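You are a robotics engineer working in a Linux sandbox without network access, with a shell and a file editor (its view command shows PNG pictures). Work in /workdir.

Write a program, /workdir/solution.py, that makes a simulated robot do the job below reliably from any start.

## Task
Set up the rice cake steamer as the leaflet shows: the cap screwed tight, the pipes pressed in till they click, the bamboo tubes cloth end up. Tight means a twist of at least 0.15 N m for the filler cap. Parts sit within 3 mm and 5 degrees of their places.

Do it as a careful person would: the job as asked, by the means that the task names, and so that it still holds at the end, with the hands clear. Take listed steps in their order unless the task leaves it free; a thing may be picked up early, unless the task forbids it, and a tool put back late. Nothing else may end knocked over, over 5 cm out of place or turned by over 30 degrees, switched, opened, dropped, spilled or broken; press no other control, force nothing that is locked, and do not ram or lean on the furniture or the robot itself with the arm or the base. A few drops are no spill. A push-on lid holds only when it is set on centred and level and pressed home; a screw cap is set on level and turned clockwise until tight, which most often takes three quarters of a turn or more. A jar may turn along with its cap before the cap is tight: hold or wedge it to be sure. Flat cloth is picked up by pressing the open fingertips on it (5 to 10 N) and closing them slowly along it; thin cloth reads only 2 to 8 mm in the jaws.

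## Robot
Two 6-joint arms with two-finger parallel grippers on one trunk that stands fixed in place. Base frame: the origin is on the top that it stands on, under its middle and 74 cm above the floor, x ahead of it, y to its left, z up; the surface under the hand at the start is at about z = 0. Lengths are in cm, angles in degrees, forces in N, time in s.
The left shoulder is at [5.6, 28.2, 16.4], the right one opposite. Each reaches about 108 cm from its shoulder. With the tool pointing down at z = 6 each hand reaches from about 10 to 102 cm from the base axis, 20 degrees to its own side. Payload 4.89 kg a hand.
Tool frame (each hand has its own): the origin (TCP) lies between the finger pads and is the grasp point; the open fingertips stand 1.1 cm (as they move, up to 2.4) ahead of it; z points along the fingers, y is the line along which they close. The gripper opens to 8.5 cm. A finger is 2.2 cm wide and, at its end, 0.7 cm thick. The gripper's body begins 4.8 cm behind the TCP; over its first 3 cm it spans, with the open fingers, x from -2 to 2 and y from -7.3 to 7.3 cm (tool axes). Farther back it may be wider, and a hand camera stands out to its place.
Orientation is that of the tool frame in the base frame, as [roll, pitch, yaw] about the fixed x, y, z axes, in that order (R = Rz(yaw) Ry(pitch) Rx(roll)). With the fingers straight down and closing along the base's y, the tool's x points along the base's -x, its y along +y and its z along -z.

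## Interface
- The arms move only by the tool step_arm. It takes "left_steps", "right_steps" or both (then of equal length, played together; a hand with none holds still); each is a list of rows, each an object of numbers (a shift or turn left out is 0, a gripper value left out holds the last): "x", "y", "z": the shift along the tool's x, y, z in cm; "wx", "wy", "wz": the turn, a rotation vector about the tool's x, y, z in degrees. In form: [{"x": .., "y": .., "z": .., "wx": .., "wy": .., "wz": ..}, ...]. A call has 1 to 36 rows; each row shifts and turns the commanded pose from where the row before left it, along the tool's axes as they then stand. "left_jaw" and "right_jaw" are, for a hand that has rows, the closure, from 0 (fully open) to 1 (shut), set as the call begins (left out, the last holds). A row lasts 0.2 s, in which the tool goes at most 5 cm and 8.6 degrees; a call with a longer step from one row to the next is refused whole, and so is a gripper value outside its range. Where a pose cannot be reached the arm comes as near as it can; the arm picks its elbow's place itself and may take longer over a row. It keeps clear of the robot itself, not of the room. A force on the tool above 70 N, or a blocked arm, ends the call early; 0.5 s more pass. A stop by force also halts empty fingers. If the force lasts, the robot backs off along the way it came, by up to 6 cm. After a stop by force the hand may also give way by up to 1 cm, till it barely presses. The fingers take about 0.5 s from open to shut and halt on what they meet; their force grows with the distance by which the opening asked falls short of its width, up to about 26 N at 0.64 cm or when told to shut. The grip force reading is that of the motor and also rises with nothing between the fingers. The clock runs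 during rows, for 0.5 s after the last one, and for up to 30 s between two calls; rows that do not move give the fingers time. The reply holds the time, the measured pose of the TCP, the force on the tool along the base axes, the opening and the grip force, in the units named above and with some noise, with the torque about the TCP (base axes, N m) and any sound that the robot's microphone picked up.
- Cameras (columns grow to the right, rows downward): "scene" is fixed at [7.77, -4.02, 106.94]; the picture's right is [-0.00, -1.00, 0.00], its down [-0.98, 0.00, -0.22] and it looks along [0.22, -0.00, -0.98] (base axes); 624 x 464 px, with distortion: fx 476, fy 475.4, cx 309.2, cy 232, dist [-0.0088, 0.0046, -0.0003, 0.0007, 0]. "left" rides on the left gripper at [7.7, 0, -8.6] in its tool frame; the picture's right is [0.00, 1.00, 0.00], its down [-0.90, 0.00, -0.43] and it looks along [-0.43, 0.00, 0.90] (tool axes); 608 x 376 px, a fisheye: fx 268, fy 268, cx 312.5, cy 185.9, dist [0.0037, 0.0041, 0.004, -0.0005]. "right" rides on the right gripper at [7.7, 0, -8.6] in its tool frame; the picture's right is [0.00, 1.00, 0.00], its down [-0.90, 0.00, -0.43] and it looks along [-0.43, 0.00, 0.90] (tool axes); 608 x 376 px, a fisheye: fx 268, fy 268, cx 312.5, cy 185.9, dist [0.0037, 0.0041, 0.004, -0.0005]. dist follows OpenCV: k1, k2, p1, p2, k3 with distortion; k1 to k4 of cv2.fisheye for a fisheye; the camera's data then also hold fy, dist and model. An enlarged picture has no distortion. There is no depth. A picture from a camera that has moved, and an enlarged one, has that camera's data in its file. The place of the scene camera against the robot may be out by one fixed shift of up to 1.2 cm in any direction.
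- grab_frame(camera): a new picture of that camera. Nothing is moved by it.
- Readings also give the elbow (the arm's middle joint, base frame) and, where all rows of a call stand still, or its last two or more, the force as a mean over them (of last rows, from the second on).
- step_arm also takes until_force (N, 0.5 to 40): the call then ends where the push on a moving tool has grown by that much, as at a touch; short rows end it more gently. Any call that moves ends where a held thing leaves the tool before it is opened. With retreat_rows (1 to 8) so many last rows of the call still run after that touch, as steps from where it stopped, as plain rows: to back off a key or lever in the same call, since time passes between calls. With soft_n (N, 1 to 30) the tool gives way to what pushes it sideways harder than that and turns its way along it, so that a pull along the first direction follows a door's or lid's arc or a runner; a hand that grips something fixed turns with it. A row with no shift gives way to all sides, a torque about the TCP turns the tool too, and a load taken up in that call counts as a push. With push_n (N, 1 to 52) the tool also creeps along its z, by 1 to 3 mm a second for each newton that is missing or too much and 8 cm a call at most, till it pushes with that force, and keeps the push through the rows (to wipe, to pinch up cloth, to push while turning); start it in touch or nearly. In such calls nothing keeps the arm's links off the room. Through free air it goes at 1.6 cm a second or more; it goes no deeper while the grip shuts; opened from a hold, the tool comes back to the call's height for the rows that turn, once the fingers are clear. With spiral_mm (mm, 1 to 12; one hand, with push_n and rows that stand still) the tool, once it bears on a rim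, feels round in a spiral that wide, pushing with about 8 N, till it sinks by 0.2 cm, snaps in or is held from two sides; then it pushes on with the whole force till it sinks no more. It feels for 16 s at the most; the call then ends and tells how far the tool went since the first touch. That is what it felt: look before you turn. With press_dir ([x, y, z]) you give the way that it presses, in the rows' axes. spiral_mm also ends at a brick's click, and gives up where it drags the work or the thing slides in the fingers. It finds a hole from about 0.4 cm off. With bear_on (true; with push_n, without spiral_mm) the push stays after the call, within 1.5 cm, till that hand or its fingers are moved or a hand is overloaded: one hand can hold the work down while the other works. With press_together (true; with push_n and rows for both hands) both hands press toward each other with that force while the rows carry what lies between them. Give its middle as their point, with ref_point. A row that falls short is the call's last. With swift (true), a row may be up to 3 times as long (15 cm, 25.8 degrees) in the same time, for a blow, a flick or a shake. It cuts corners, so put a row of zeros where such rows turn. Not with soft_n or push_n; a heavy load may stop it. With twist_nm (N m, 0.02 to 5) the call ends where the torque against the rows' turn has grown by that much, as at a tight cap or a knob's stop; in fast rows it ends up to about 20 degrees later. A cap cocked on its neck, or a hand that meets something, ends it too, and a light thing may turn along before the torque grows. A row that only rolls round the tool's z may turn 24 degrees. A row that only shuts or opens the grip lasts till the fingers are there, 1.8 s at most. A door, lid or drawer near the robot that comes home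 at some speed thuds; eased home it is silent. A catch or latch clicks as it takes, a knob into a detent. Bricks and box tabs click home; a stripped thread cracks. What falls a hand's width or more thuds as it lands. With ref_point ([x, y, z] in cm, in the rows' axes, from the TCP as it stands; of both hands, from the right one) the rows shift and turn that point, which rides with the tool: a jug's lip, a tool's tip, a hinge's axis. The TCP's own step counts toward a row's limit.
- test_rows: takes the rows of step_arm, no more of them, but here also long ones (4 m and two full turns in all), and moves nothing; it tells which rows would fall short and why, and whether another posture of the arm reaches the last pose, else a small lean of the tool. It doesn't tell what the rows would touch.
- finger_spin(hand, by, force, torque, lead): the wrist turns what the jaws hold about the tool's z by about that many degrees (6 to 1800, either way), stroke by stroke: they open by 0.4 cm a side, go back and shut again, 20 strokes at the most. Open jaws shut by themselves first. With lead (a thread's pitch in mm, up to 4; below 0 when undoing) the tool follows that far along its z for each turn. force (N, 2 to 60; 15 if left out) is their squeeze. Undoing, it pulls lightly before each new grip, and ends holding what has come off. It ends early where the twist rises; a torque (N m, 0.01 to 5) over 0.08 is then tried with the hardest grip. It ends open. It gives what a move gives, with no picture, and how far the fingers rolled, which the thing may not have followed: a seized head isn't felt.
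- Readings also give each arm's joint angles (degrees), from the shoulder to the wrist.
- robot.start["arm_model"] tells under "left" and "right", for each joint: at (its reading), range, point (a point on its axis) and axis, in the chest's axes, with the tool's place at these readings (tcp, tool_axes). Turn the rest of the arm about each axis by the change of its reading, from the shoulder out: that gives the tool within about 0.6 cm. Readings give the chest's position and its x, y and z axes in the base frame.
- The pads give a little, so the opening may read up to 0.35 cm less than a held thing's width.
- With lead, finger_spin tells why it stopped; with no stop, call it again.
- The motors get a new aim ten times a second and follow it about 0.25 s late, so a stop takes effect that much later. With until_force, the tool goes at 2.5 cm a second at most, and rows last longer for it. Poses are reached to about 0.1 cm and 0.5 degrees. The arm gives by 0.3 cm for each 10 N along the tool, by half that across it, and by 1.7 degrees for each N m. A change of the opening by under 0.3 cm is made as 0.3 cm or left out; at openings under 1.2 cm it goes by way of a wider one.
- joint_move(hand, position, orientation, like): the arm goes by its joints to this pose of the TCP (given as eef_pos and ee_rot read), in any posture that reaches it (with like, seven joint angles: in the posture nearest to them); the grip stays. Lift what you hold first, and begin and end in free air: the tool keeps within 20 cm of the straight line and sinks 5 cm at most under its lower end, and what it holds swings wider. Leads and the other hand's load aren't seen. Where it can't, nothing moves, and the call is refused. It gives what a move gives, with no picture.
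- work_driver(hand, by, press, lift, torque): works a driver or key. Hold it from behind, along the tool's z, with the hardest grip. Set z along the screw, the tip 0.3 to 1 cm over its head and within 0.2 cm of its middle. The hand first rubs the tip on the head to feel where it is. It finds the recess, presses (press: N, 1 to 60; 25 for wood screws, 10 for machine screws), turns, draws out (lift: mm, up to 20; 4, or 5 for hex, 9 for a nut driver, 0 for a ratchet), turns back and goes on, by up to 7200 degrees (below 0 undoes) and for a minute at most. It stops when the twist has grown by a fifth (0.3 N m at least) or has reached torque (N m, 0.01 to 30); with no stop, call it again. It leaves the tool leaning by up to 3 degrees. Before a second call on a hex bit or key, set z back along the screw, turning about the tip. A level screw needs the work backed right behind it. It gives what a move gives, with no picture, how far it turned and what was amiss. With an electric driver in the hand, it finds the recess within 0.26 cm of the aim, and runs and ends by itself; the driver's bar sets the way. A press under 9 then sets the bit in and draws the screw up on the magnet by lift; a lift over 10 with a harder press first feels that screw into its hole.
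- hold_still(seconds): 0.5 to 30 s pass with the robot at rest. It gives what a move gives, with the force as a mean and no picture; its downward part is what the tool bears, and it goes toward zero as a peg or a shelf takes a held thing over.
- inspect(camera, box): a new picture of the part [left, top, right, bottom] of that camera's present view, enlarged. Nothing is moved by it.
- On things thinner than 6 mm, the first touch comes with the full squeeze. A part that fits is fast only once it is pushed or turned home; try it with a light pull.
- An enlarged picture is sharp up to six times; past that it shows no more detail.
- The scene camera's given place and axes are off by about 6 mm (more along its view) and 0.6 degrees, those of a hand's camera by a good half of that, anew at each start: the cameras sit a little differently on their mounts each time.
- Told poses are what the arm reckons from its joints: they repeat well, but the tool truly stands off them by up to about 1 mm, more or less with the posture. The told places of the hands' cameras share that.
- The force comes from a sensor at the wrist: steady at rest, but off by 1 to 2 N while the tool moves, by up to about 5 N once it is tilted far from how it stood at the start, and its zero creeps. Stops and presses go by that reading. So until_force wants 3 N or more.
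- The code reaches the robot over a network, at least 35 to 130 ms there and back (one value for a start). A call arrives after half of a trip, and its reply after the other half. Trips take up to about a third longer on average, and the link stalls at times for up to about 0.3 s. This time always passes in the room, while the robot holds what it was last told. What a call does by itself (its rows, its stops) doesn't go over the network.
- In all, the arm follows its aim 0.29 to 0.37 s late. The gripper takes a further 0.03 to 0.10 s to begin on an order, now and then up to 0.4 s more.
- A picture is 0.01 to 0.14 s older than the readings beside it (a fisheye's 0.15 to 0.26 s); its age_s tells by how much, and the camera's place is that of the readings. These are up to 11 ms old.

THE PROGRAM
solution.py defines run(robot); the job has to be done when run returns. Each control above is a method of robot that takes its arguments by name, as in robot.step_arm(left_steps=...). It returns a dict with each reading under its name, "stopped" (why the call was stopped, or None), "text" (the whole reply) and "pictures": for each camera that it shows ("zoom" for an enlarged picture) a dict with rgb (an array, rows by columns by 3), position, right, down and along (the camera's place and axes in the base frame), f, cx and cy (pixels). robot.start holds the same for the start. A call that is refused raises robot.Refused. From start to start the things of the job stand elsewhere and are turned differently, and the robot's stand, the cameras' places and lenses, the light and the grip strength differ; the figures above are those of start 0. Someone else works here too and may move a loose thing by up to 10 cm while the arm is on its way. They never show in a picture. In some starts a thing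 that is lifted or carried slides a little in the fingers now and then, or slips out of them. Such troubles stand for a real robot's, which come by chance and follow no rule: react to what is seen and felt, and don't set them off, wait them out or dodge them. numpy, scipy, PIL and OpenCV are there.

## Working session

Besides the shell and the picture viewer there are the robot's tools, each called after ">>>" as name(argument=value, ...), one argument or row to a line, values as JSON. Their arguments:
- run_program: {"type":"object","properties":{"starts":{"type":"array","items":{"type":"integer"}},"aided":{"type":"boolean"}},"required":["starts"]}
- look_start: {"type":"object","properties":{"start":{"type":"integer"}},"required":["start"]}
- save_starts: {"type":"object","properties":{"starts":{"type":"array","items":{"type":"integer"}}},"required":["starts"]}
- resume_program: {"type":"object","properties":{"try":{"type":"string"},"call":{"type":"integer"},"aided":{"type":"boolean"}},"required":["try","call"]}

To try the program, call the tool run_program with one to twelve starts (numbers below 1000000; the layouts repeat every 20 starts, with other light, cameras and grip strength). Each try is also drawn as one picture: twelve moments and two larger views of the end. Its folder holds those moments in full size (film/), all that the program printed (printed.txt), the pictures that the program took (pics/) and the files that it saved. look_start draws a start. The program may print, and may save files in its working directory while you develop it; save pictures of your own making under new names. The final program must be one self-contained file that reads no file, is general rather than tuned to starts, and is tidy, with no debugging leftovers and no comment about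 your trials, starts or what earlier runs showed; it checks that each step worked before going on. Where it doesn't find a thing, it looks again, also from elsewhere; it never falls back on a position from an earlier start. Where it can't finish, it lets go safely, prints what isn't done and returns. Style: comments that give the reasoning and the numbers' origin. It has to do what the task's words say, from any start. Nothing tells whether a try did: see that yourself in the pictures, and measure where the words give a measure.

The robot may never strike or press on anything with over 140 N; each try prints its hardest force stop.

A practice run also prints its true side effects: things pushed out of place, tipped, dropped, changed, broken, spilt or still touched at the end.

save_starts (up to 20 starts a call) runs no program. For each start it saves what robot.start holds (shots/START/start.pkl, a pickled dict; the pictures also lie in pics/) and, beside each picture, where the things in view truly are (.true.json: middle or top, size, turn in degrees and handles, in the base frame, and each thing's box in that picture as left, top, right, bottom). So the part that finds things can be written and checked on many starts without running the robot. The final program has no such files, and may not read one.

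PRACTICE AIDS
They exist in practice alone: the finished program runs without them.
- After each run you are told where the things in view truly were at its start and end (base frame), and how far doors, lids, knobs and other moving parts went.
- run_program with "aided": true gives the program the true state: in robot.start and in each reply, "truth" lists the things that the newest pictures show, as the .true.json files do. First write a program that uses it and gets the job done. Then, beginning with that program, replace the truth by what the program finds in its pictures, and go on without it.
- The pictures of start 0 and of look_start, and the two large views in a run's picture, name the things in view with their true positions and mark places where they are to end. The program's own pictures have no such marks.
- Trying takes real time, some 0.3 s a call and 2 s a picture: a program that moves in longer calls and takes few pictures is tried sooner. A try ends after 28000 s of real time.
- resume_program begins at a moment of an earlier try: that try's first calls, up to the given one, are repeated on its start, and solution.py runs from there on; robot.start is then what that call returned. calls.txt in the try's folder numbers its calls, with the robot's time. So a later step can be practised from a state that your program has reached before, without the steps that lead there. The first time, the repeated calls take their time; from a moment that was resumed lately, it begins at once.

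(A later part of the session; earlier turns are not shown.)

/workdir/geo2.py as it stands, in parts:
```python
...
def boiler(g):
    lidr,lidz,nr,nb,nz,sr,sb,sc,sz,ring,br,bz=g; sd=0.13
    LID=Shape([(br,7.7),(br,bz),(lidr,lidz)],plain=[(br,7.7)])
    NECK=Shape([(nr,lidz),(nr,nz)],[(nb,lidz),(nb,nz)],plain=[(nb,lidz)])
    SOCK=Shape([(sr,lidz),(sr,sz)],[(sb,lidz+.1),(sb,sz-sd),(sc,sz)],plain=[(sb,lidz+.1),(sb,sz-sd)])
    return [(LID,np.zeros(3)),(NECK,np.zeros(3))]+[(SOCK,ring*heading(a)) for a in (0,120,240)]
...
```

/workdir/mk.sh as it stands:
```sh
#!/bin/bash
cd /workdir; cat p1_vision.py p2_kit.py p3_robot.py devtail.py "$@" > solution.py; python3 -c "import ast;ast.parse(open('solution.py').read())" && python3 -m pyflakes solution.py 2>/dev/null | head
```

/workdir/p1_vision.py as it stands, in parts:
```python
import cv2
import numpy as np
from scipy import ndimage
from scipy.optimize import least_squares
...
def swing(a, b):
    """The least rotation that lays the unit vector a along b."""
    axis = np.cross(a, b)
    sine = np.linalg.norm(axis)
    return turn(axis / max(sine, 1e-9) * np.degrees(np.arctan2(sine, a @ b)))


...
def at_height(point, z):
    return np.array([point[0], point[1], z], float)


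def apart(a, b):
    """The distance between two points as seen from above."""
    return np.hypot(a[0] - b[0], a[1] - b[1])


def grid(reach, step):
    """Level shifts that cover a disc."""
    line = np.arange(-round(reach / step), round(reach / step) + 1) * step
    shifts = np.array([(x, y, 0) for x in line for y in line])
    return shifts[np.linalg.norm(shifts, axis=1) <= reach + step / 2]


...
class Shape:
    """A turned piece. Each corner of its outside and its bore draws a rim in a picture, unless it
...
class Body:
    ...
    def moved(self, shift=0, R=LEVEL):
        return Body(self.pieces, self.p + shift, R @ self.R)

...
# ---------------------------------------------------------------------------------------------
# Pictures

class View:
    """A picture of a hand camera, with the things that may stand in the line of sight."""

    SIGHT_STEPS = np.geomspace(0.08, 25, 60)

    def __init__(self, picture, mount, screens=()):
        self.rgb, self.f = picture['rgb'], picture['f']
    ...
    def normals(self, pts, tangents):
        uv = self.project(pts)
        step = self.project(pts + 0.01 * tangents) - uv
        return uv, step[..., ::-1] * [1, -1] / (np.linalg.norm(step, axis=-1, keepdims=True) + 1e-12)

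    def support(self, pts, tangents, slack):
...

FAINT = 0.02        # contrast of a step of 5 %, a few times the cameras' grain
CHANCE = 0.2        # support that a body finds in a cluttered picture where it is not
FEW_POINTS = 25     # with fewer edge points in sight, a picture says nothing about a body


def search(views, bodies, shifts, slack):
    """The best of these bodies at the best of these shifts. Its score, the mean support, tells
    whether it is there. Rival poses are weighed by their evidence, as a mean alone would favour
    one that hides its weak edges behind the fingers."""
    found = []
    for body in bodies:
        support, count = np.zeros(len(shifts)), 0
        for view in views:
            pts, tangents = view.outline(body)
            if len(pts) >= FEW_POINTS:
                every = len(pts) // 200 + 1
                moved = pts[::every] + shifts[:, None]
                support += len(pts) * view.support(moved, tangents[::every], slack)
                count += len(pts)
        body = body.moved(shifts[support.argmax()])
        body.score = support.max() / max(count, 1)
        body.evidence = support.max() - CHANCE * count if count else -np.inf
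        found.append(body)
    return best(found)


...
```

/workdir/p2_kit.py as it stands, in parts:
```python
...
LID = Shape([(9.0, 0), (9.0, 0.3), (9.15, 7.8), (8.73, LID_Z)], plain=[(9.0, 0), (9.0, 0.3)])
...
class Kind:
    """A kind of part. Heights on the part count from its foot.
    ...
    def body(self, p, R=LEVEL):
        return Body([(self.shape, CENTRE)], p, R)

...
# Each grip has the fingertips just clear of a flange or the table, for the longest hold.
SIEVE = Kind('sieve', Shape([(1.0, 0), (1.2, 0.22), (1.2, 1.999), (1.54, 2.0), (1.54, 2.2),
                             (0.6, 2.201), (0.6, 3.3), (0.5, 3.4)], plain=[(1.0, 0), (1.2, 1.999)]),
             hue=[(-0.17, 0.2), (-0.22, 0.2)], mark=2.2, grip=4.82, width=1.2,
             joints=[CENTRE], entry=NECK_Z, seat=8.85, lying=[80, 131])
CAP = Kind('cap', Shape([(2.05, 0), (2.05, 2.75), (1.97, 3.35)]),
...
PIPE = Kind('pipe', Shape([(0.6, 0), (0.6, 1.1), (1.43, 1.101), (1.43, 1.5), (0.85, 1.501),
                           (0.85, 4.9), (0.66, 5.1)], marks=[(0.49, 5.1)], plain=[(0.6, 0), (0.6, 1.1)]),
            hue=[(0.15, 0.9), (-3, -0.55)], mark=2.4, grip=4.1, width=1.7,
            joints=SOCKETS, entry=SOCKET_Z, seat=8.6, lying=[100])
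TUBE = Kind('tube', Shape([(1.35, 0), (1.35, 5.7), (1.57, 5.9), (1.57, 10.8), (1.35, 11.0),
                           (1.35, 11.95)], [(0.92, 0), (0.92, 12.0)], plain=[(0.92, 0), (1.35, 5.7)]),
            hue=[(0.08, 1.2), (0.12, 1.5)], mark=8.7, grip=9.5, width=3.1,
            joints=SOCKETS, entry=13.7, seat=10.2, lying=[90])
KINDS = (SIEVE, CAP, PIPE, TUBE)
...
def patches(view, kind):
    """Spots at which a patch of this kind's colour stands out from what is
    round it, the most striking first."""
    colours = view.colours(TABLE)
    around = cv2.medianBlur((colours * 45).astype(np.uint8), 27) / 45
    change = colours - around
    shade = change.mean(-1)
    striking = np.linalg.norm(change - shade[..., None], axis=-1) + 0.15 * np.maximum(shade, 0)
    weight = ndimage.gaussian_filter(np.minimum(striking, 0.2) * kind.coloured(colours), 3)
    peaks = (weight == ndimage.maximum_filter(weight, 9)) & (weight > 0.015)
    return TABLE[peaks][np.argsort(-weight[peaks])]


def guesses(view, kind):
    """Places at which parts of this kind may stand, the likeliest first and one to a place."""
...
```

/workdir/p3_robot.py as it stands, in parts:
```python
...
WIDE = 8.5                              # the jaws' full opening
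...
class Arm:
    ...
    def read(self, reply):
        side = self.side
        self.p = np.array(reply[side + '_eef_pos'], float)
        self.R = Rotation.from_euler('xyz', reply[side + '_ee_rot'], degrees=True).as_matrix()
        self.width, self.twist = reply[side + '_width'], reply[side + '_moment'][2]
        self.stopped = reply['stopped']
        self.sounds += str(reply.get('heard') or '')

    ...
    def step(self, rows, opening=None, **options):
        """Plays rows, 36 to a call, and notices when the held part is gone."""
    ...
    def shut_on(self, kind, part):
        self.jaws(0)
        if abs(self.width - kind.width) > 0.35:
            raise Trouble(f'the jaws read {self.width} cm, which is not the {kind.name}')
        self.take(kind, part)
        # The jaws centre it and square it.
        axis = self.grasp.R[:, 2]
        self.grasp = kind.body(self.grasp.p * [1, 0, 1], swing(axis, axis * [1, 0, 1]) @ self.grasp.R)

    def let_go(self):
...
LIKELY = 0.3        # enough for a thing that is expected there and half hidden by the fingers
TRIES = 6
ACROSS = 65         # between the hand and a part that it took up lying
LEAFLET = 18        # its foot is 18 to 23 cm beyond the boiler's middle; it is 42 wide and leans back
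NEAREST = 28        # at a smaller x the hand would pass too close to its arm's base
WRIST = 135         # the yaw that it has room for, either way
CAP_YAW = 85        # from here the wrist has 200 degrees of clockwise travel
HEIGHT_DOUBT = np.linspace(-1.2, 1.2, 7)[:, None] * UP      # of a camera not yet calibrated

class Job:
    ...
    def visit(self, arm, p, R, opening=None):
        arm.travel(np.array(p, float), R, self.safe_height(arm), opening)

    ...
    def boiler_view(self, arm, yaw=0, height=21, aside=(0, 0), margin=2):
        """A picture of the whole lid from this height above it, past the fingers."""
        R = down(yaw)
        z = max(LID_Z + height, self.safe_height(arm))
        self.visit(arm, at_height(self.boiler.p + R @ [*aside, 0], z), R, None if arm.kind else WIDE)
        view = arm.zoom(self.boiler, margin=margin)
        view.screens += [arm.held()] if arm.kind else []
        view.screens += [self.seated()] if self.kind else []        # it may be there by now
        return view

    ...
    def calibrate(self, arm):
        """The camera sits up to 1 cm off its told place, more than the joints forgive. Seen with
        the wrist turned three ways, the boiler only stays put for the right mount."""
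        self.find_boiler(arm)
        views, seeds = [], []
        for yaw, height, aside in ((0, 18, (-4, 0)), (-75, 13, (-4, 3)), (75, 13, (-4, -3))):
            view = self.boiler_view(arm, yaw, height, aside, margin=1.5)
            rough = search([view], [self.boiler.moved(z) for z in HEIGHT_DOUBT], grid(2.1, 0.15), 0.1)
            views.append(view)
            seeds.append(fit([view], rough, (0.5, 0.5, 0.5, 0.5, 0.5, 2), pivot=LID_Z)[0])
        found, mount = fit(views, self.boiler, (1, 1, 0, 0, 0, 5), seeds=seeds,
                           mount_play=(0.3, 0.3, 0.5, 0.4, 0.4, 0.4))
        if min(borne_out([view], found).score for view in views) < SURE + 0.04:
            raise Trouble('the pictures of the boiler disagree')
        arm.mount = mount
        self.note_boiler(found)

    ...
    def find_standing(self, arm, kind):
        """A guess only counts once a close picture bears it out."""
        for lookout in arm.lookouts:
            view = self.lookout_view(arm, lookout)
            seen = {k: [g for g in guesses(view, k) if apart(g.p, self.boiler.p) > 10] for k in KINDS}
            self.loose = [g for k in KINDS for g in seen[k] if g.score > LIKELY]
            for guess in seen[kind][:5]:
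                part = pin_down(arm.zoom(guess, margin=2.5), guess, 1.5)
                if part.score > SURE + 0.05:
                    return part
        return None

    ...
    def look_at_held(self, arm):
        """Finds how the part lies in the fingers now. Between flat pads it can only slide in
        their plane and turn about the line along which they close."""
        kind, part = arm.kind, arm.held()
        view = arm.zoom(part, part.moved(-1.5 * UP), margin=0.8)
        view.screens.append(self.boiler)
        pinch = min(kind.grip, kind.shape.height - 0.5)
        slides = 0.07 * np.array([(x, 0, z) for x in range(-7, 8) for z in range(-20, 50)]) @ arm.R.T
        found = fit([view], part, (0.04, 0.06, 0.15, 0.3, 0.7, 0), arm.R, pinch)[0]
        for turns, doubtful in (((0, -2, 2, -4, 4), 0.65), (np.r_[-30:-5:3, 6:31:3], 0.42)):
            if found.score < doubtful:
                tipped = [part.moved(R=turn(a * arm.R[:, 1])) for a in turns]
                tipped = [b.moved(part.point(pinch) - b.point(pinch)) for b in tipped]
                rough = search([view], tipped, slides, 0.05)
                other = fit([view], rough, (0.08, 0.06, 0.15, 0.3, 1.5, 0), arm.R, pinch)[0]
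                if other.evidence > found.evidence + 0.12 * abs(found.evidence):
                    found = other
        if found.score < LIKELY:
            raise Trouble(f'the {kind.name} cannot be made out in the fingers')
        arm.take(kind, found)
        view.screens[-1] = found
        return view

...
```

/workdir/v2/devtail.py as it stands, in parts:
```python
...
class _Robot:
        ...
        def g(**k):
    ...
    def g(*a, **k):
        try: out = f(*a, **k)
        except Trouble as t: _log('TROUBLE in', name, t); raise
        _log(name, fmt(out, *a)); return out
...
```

```bash
cd /workdir && python3 - <<'EOF'
def edit(name, pairs):
    s=open(name).read()
    for a,b in pairs:
        assert s.count(a)==1,(name,a,s.count(a))
        s=s.replace(a,b)
    open(name,'w').write(s)

edit('p1_vision.py',[
("import cv2\nimport numpy as np\n",
'''"""Sets up the rice cake steamer in the leaflet's order: the sieve into the filler neck, the cap
screwed tight over it, three pipes clicked into the lid, and a bamboo tube on each, cloth end up.

Things are found by fitting the edges of their known shapes to pictures from the hand cameras,
which are first calibrated on the boiler. Each part is looked at before it is gripped, in the
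fingers over its joint, and once more after it is let go; a step that fails is taken up again
from whatever is then seen. Lengths are in cm, angles in degrees, forces in N.
"""
import cv2
import numpy as np
'''),
("""        return uv, step[..., ::-1] * [1, -1] / (np.linalg.norm(step, axis=-1, keepdims=True) + 1e-12)
""","""        length = np.linalg.norm(step, axis=-1, keepdims=True) + 1e-12
        return uv, step[..., ::-1] * [1, -1] / length
"""),
("""FAINT = 0.02        # contrast of a step of 5 %, a few times the cameras' grain
CHANCE = 0.2        # support that a body finds in a cluttered picture where it is not
FEW_POINTS = 25     # with fewer edge points in sight, a picture says nothing about a body


def search(""","def search("),
("""# Pictures

class View:""","""# Pictures

FAINT = 0.02        # contrast of a step of 5 %, a few times the cameras' grain
CHANCE = 0.2        # support that a body finds in a cluttered picture where it is not
FEW_POINTS = 25     # with fewer edge points in sight, a picture says nothing about a body


class View:"""),
])

edit('p2_kit.py',[
("""SIEVE = Kind('sieve', Shape([(1.0, 0), (1.2, 0.22), (1.2, 1.999), (1.54, 2.0), (1.54, 2.2),
                             (0.6, 2.201), (0.6, 3.3), (0.5, 3.4)], plain=[(1.0, 0), (1.2, 1.999)]),
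""","""SIEVE = Kind('sieve', Shape([(1.0, 0), (1.2, 0.22), (1.2, 1.999), (1.54, 2.0), (1.54, 2.2),
                             (0.6, 2.201), (0.6, 3.3), (0.5, 3.4)],
                            plain=[(1.0, 0), (1.2, 1.999)]),
"""),
("""                           (0.85, 4.9), (0.66, 5.1)], marks=[(0.49, 5.1)], plain=[(0.6, 0), (0.6, 1.1)]),
""","""                           (0.85, 4.9), (0.66, 5.1)],
                          marks=[(0.49, 5.1)], plain=[(0.6, 0), (0.6, 1.1)]),
"""),
("""                           (1.35, 11.95)], [(0.92, 0), (0.92, 12.0)], plain=[(0.92, 0), (1.35, 5.7)]),
""","""                           (1.35, 11.95)],
                          bore=[(0.92, 0), (0.92, 12.0)], plain=[(0.92, 0), (1.35, 5.7)]),
"""),
('''    """Spots at which a patch of this kind's colour stands out from what is
    round it, the most striking first."""
''','''    """Spots at which this kind's colour stands out from what is round it, most striking first."""
'''),
])

edit('p3_robot.py',[
("""        axis = self.grasp.R[:, 2]
        self.grasp = kind.body(self.grasp.p * [1, 0, 1], swing(axis, axis * [1, 0, 1]) @ self.grasp.R)
""","""        foot, R = self.grasp.p, self.grasp.R
        self.grasp = kind.body(foot * [1, 0, 1], swing(R[:, 2], R[:, 2] * [1, 0, 1]) @ R)
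"""),
("""TRIES = 6
ACROSS = 65         # between the hand and a part that it took up lying
LEAFLET = 18        # its foot is 18 to 23 cm beyond the boiler's middle; it is 42 wide and leans back
NEAREST = 28        # at a smaller x the hand would pass too close to its arm's base
WRIST = 135         # the yaw that it has room for, either way
CAP_YAW = 85        # from here the wrist has 200 degrees of clockwise travel
""","""TRIES = 6           # at any one step
ACROSS = 65         # the angle between the hand and a part that it takes up lying
LEAFLET = 18        # the leaflet, 42 wide and leaning back, stands at least so far past the boiler
NEAREST = 28        # at a smaller x the hand would pass too close to its arm's base
WRIST = 135         # the hand's yaw, either way, that the last joint has room for
CAP_YAW = 85        # a stroke of 200 degrees clockwise from here stays within that room
"""),
("""        self.visit(arm, at_height(self.boiler.p + R @ [*aside, 0], z), R, None if arm.kind else WIDE)
""","""        over = at_height(self.boiler.p + R @ [*aside, 0], z)
        self.visit(arm, over, R, None if arm.kind else WIDE)
"""),
("""            rough = search([view], [self.boiler.moved(z) for z in HEIGHT_DOUBT], grid(2.1, 0.15), 0.1)
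""","""            boilers = [self.boiler.moved(z) for z in HEIGHT_DOUBT]
            rough = search([view], boilers, grid(2.1, 0.15), 0.1)
"""),
("""            seen = {k: [g for g in guesses(view, k) if apart(g.p, self.boiler.p) > 10] for k in KINDS}
""","""            seen = {k: [g for g in guesses(view, k) if apart(g.p, self.boiler.p) > LID.radius + 1]
                    for k in KINDS}
"""),
("""        slides = 0.07 * np.array([(x, 0, z) for x in range(-7, 8) for z in range(-20, 50)]) @ arm.R.T
""","""        slides = np.array([(x, 0, z) for x in range(-7, 8) for z in range(-20, 50)])
        slides = 0.07 * slides @ arm.R.T        # half a cm to each side, up to 3.5 out of the jaws
"""),
])
EOF
awk 'length>100{print FILENAME": "FNR": "length}' p1_vision.py p2_kit.py p3_robot.py; ./mk.sh; python3 -m pyflakes --version; python3 -m pycodestyle --version
```

```text
python3.13: No module named pyflakes
python3.13: No module named pycodestyle
```

>>> run_program(
  starts=[65,66,67,68,69,70],
  aided=true,
)

```text
start 65: the program ran to its end; ended at 586 s after 354 calls; force stops 0; side effects: none; picture: runs/041_start65/film.png
truly, at the start (base frame, cm): tin boiler middle [35.7, 2.3, 5.5], turned -88.0 degrees; bamboo tube middle [35.1, -21.2, 6.4], turned -84.0 degrees; bamboo tube middle [36.0, -29.6, 6.4], turned -84.0 degrees; bamboo tube middle [36.9, -38.1, 6.4], turned -84.0 degrees; filler sieve middle [31.0, 31.2, 2.1], turned -98.0 degrees; steam pipe middle [43.7, 43.0, 3.1], turned -98.0 degrees; steam pipe middle [42.6, 34.6, 3.1], turned -98.0 degrees; steam pipe middle [41.4, 26.2, 3.1], turned -98.0 degrees; filler cap middle [32.4, 41.1, 2.1], turned -98.0 degrees; steamer leaflet middle [65.6, 1.6, 13.3], turned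 -90.0 degrees; yellow t-shirt middle [51.0, 63.3, 2.6], its own corners (two of the hem, then the upper outer ends) [[47.5, 65.0, 0.2], [46.1, 63.1, 0.2], [50.9, 54.6, 0.1], [42.3, 73.0, 0.1]], the middle of its top edge [52.0, 68.6, 0.2], 24% lying open; beige parts tray middle [38.6, 35.2, 0.8], turned -98.0 degrees
truly, at the end (base frame, cm): tin boiler middle [35.7, 2.2, 5.5], turned -88.0 degrees; bamboo tube middle [32.4, 7.3, 16.1], turned 180.0 degrees; bamboo tube middle [32.9, -3.1, 16.1], turned -22.0 degrees; bamboo tube middle [41.6, 2.5, 16.1], turned -110.0 degrees; steam pipe middle [32.8, -3.1, 11.2], turned -36.0 degrees; steam pipe middle [32.5, 7.3, 11.2], turned -159.0 degrees; steam pipe middle [41.7, 2.4, 11.2], turned -97.0 degrees; filler cap middle [35.7, 2.2, 11.6], turned 167.0 degrees; beige parts tray middle [38.6, 35.2, 0.8], turned -98.0 degrees; beige peg tray middle [36.0, -29.6, 1.1], turned -84.0 degrees; yellow t-shirt middle [51.0, 63.3, 2.6], its own corners (two of the hem, then the upper outer ends) [[47.5, 65.0, 0.2], [46.1, 63.1, 0.2], [50.9, 54.6, 0.1], [42.3, 73.0, 0.1]], the middle of its top edge [52.0, 68.6, 0.2], 24% lying open
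The steamer is set up.

start 66: the program ran to its end; ended at 602 s after 356 calls; force stops 0; side effects: none; picture: runs/041_start66/film.png
truly, at the start (base frame, cm): tin boiler middle [31.9, -8.4, 5.5], turned -95.0 degrees; bamboo tube middle [32.0, -29.2, 6.4], turned -90.0 degrees; bamboo tube middle [32.0, -37.7, 6.4], turned -90.0 degrees; bamboo tube middle [32.0, -46.2, 6.4], turned -90.0 degrees; filler sieve middle [26.0, 19.7, 2.1], turned -102.0 degrees; steam pipe middle [39.6, 30.5, 3.1], turned -102.0 degrees; steam pipe middle [37.8, 22.2, 3.1], turned -102.0 degrees; steam pipe middle [36.0, 13.9, 3.1], turned -102.0 degrees; filler cap middle [28.1, 29.4, 2.1], turned -102.0 degrees; steamer leaflet middle [60.6, -8.4, 13.3], turned -90.0 degrees; beige parts tray middle [33.9, 23.1, 0.8], turned -102.0 degrees; yellow t-shirt middle [46.0, 53.3, 2.6], its own corners (two of the hem, then the upper outer ends) [[42.5, 55.0, 0.2], [41.1, 53.1, 0.2], [45.9, 44.6, 0.1], [37.3, 63.0, 0.1]], the middle of its top edge [47.0, 58.6, 0.2], 24% lying open
truly, at the end (base frame, cm): tin boiler middle [31.8, -8.4, 5.5], turned -96.0 degrees; bamboo tube middle [28.3, -13.2, 16.1], turned -36.0 degrees; bamboo tube middle [37.8, -9.0, 16.1], turned -135.0 degrees; bamboo tube middle [29.3, -2.9, 16.1], turned 164.0 degrees; steam pipe middle [29.3, -2.9, 11.2], turned -168.0 degrees; steam pipe middle [28.3, -13.2, 11.2], turned -48.0 degrees; steam pipe middle [37.8, -9.0, 11.2], turned -108.0 degrees; filler cap middle [31.8, -8.4, 11.6], turned 162.0 degrees; beige peg tray middle [32.0, -37.7, 1.1], turned -90.0 degrees; yellow t-shirt middle [46.0, 53.3, 2.6], its own corners (two of the hem, then the upper outer ends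) [[42.5, 55.0, 0.2], [41.1, 53.1, 0.2], [45.9, 44.6, 0.1], [37.3, 63.0, 0.1]], the middle of its top edge [47.0, 58.6, 0.2], 24% lying open; beige parts tray middle [33.9, 23.1, 0.8], turned -102.0 degrees
The steamer is set up.

start 67: the program ran to its end; ended at 587 s after 353 calls; force stops 0; side effects: none; picture: runs/041_start67/film.png
truly, at the start (base frame, cm): tin boiler middle [37.5, 1.2, 5.5], turned -84.0 degrees; bamboo tube middle [36.3, -20.7, 6.4], turned -85.0 degrees; bamboo tube middle [37.1, -29.2, 6.4], turned -85.0 degrees; bamboo tube middle [37.9, -37.6, 6.4], turned -85.0 degrees; filler sieve middle [31.1, 29.9, 2.1], turned -99.0 degrees; steam pipe middle [44.2, 41.4, 3.1], turned -99.0 degrees; steam pipe middle [42.8, 33.0, 3.1], turned -99.0 degrees; steam pipe middle [41.4, 24.6, 3.1], turned -99.0 degrees; filler cap middle [32.7, 39.7, 2.1], turned -99.0 degrees; steamer leaflet middle [65.6, 1.6, 13.3], turned -90.0 degrees; beige parts tray middle [38.8, 33.7, 0.8], turned -99.0 degrees; yellow t-shirt middle [51.0, 63.3, 2.6], its own corners (two of the hem, then the upper outer ends) [[47.5, 65.0, 0.2], [46.1, 63.1, 0.2], [50.9, 54.6, 0.1], [42.3, 73.0, 0.1]], the middle of its top edge [52.0, 68.6, 0.2], 24% lying open; beige peg tray middle [37.1, -29.2, 1.1], turned -85.0 degrees
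truly, at the end (base frame, cm): tin boiler middle [37.5, 1.3, 5.5], turned -84.0 degrees; bamboo tube middle [34.0, 6.1, 16.1], turned -179.0 degrees; bamboo tube middle [43.5, 1.9, 16.1], turned -119.0 degrees; bamboo tube middle [35.0, -4.1, 16.1], turned -19.0 degrees; steam pipe middle [43.4, 1.9, 11.2], turned -95.0 degrees; steam pipe middle [35.0, -4.2, 11.2], turned -34.0 degrees; steam pipe middle [34.0, 6.2, 11.2], turned -153.0 degrees; filler cap middle [37.5, 1.3, 11.6], turned 165.0 degrees; beige parts tray middle [38.8, 33.7, 0.8], turned -99.0 degrees; beige peg tray middle [37.1, -29.2, 1.1], turned -85.0 degrees; yellow t-shirt middle [51.0, 63.3, 2.6], its own corners (two of the hem, then the upper outer ends) [[47.5, 65.0, 0.2], [46.1, 63.1, 0.2], [50.9, 54.6, 0.1], [42.3, 73.0, 0.1]], the middle of its top edge [52.0, 68.6, 0.2], 24% lying open
The steamer is set up.

start 68: the program ran to its end; ended at 649 s after 380 calls; force stops 0; side effects: none; picture: runs/041_start68/film.png
truly, at the start (base frame, cm): tin boiler middle [33.8, -8.0, 5.5], turned -85.0 degrees; bamboo tube middle [36.8, -30.9, 6.4], turned -87.0 degrees; bamboo tube middle [37.3, -39.4, 6.4], turned -87.0 degrees; bamboo tube middle [37.8, -47.9, 6.4], turned -87.0 degrees; filler sieve middle [30.4, 20.7, 2.1], turned -102.0 degrees; steam pipe middle [44.1, 31.5, 3.1], turned -102.0 degrees; steam pipe middle [42.3, 23.2, 3.1], turned -102.0 degrees; steam pipe middle [40.5, 14.9, 3.1], turned -102.0 degrees; filler cap middle [32.6, 30.4, 2.1], turned -102.0 degrees; steamer leaflet middle [65.6, -8.4, 13.3], turned -90.0 degrees; beige parts tray middle [38.3, 24.1, 0.8], turned -102.0 degrees; yellow t-shirt middle [51.0, 53.3, 2.6],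 its own corners (two of the hem, then the upper outer ends) [[47.5, 55.0, 0.2], [46.1, 53.1, 0.2], [50.9, 44.6, 0.1], [42.3, 63.0, 0.1]], the middle of its top edge [52.0, 58.6, 0.2], 24% lying open; beige peg tray middle [37.3, -39.4, 1.1], turned -87.0 degrees
truly, at the end (base frame, cm): tin boiler middle [33.7, -7.8, 5.5], turned -84.0 degrees; bamboo tube middle [31.3, -13.3, 16.1], turned -3.0 degrees; bamboo tube middle [39.7, -7.2, 16.1], turned -121.0 degrees; bamboo tube middle [30.2, -3.0, 16.1], turned 180.0 degrees; steam pipe middle [30.2, -2.9, 11.2], turned -156.0 degrees; steam pipe middle [39.7, -7.2, 11.2], turned -95.0 degrees; steam pipe middle [31.3, -13.2, 11.2], turned -35.0 degrees; filler cap middle [33.7, -7.8, 11.6], turned 163.0 degrees; beige peg tray middle [37.3, -39.4, 1.1], turned -87.0 degrees; yellow t-shirt middle [51.0, 53.3, 2.6], its own corners (two of the hem, then the upper outer ends) [[47.5, 55.0, 0.2], [46.1, 53.1, 0.2], [50.9, 44.6, 0.1], [42.3, 63.0, 0.1]], the middle of its top edge [52.0, 58.6, 0.2], 24% lying open; beige parts tray middle [38.3, 24.1, 0.8], turned -102.0 degrees
the tube did not go in; trying again
The steamer is set up.

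start 69: the program ran to its end; ended at 621 s after 358 calls; force stops 0; side effects: none; picture: runs/041_start69/film.png
truly, at the start (base frame, cm): tin boiler middle [31.1, -12.7, 5.5], turned -93.0 degrees; bamboo tube middle [31.6, -35.4, 6.4], turned -90.0 degrees; bamboo tube middle [31.5, -43.9, 6.4], turned -90.0 degrees; bamboo tube middle [31.5, -52.4, 6.4], turned -90.0 degrees; filler sieve middle [25.4, 15.2, 2.1], turned -101.0 degrees; steam pipe middle [38.8, 26.4, 3.1], turned -101.0 degrees; steam pipe middle [37.1, 18.1, 3.1], turned -101.0 degrees; steam pipe middle [35.5, 9.7, 3.1], turned -101.0 degrees; filler cap middle [27.3, 25.1, 2.1], turned -101.0 degrees; steamer leaflet middle [60.6, -13.4, 13.3], turned -90.0 degrees; beige parts tray middle [33.2, 18.8, 0.8], turned -101.0 degrees; yellow t-shirt middle [46.0, 48.3, 2.6], its own corners (two of the hem, then the upper outer ends) [[42.5, 50.0, 0.2], [41.1, 48.1, 0.2], [45.9, 39.7, 0.1], [37.3, 58.0, 0.1]], the middle of its top edge [47.0, 53.7, 0.2], 24% lying open
truly, at the end (base frame, cm): tin boiler middle [31.1, -12.8, 5.5], turned -93.0 degrees; bamboo tube middle [27.8, -17.7, 16.1], turned -33.0 degrees; bamboo tube middle [37.1, -13.1, 16.1], turned -132.0 degrees; bamboo tube middle [28.4, -7.4, 16.1], turned 172.0 degrees; steam pipe middle [27.8, -17.8, 11.2], turned -44.0 degrees; steam pipe middle [37.1, -13.1, 11.2], turned -104.0 degrees; steam pipe middle [28.4, -7.4, 11.2], turned -165.0 degrees; filler cap middle [31.1, -12.8, 11.6], turned 164.0 degrees; beige peg tray middle [31.5, -43.9, 1.1], turned -90.0 degrees; yellow t-shirt middle [46.0, 48.3, 2.6], its own corners (two of the hem, then the upper outer ends) [[42.5, 50.0, 0.2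], [41.1, 48.1, 0.2], [45.9, 39.7, 0.1], [37.3, 58.0, 0.1]], the middle of its top edge [47.0, 53.7, 0.2], 24% lying open
the sieve is no longer where it was; trying again
The steamer is set up.

start 70: the program ran to its end; ended at 546 s after 314 calls; force stops 0; side effects: none; picture: runs/041_start70/film.png
truly, at the start (base frame, cm): tin boiler middle [31.1, -13.9, 5.5], turned -95.0 degrees; bamboo tube middle [30.6, -36.1, 6.4], turned -83.0 degrees; bamboo tube middle [31.8, -44.5, 6.4], turned -83.0 degrees; bamboo tube middle [32.9, -52.9, 6.4], turned -83.0 degrees; filler sieve middle [27.3, 13.5, 2.1], turned -97.0 degrees; steam pipe middle [39.8, 25.7, 3.1], turned -97.0 degrees; steam pipe middle [38.8, 17.2, 3.1], turned -97.0 degrees; steam pipe middle [37.8, 8.8, 3.1], turned -97.0 degrees; filler cap middle [28.4, 23.5, 2.1], turned -97.0 degrees; steamer leaflet middle [60.6, -13.4, 13.3], turned -90.0 degrees; beige parts tray middle [34.8, 17.7, 0.8], turned -97.0 degrees
truly, at the end (base frame, cm): tin boiler middle [31.1, -14.0, 5.5], turned -95.0 degrees; bamboo tube middle [30.6, -36.1, 6.4], turned -83.0 degrees; bamboo tube middle [31.8, -44.5, 6.4], turned -83.0 degrees; bamboo tube middle [32.9, -52.9, 6.4], turned -83.0 degrees; steam pipe middle [39.8, 25.7, 3.1], turned -97.0 degrees; steam pipe middle [38.8, 17.2, 3.1], turned -97.0 degrees; steam pipe middle [37.8, 8.8, 3.1], turned -98.0 degrees; filler cap middle [31.1, -14.0, 11.6], turned 168.0 degrees; beige peg tray middle [31.8, -44.5, 1.1], turned -83.0 degrees; yellow t-shirt middle [46.0, 48.3, 2.6], its own corners (two of the hem, then the upper outer ends) [[42.5, 50.0, 0.2], [41.1, 48.1, 0.2], [45.9, 39.6, 0.1], [37.3, 58.0, 0.1]],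 the middle of its top edge [47.0, 53.6, 0.2], 24% lying open
the pipe did not click home; trying again
the pipe did not go in; trying again
the pipe did not click home; trying again
the pipe did not click home; trying again
the pipe did not go in; trying again
Stopping: the pipe did not click home. Not fitted: pipe, pipe, pipe, tube, tube, tube
```

```bash
cd /workdir && python3 st.py 041; cat lg2.sh; grep -n "install\|TROUBLE\|pick \|find_standing\|find_near\|examine \|back_off" runs/041_start70/log.txt | cut -c1-220
```

```text
041_start65 ok 8 twist 0.55 F 23 ['[38]sieve dz 0.3 dx 0.1', '[223]pipe dz 0.4 dx 0.1', '[294]tube dz 0.3 dx -0.1']
041_start66 ok 8 twist 0.4 F 22 []
041_start67 ok 8 twist 0.55 F 23 []
041_start68 ok 8 twist 0.36 F 22 ['[184]pipe dz 0.5 dx 0.1', '[345]spiral', '[347]!the tube did not go in', '[370]spiral']
041_start69 ok 8 twist 0.51 F 22 ['[30]!the sieve is no longer where it was']
041_start70 ok 2 twist 0.54 F 14 ['[162]34N', '[164]!the pipe did not click home', '[188]spiral', '[190]!the pipe did not go in', '[212]spiral', '[216]34N', '[218]!the pipe did not click home', '[243]spiral', '[247]34N', '[249]!the pipe did not click home', '[271]spiral', '[273]!the pipe did not go in', '[302]34N', '[304]!the pipe did not click home']
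#!/bin/bash
# lg2.sh RUNDIR FROM TO [cols]
awk -F'[][]' -v a=$2 -v b=$3 '$2>=a && $2<=b' runs/$1/log.txt | cut -c1-${4:-190}
28:[26] find_standing ('p [27.19 13.52  0.33] tilt 0.1 sc 0.77 ev 97 sieve err [-0.11  0.03 -0.07] ttilt 0 tfoot 0.4 tyaw -97.0', ())
39:[36] pick sieve grasp [ 0.06 -0.    4.76] [-0.01  0.   -1.  ]
68:[55]   fit 1 examine from sc 0.54 p [ 31.08 -13.85   8.74] tilt 0.3 sc 0.65 ev 76 sieve err [-0.02  0.04 -0.16] ttilt 0 tfoot 8.9 tyaw -97.0
69:[55] examine sieve right True p [ 31.08 -13.85   8.74] tilt 0.3 sc 0.65 ev 76 sieve err [-0.02  0.04 -0.16] ttilt 0 tfoot 8.9 tyaw -97.0
70:[55] install sieve OK
73:[58] find_standing ('p [28.35 23.5   0.42] tilt 0.2 sc 0.58 ev 63 cap err [-0.05 -0.01 -0.01] ttilt 0 tfoot 0.4 tyaw -97.0', ())
84:[68] pick cap grasp [ 0.04 -0.    2.92] [ 0.01  0.   -1.  ]
156:[130]   fit 1 examine from sc 0.59 p [ 31.12 -13.92   9.87] tilt 1.0 sc 0.56 ev 64 cap err [-0.01 -0.03 -0.06] ttilt 0 tfoot 9.9 tyaw 167.0
157:[130] examine cap right True p [ 31.12 -13.92   9.87] tilt 1.0 sc 0.56 ev 64 cap err [-0.01 -0.03 -0.06] ttilt 0 tfoot 9.9 tyaw 167.0
158:[130] install cap OK
161:[133] find_standing ('p [37.75  8.82  0.36] tilt 0.4 sc 0.68 ev 98 pipe err [-0.04  0.01 -0.19] ttilt 0 tfoot 0.5 tyaw -97.0', ())
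172:[143] pick pipe grasp [-0.03 -0.    4.06] [-0.02  0.   -1.  ]
203:[164] TROUBLE in install the pipe did not click home
207:[167] back_off False
244:[190] TROUBLE in install the pipe did not go in
248:[193] back_off False
287:[218] TROUBLE in install the pipe did not click home
291:[221] back_off False
333:[249] TROUBLE in install the pipe did not click home
337:[252] back_off False
372:[273] TROUBLE in install the pipe did not go in
376:[276] back_off False
415:[304] TROUBLE in install the pipe did not click home
419:[307] back_off False
```

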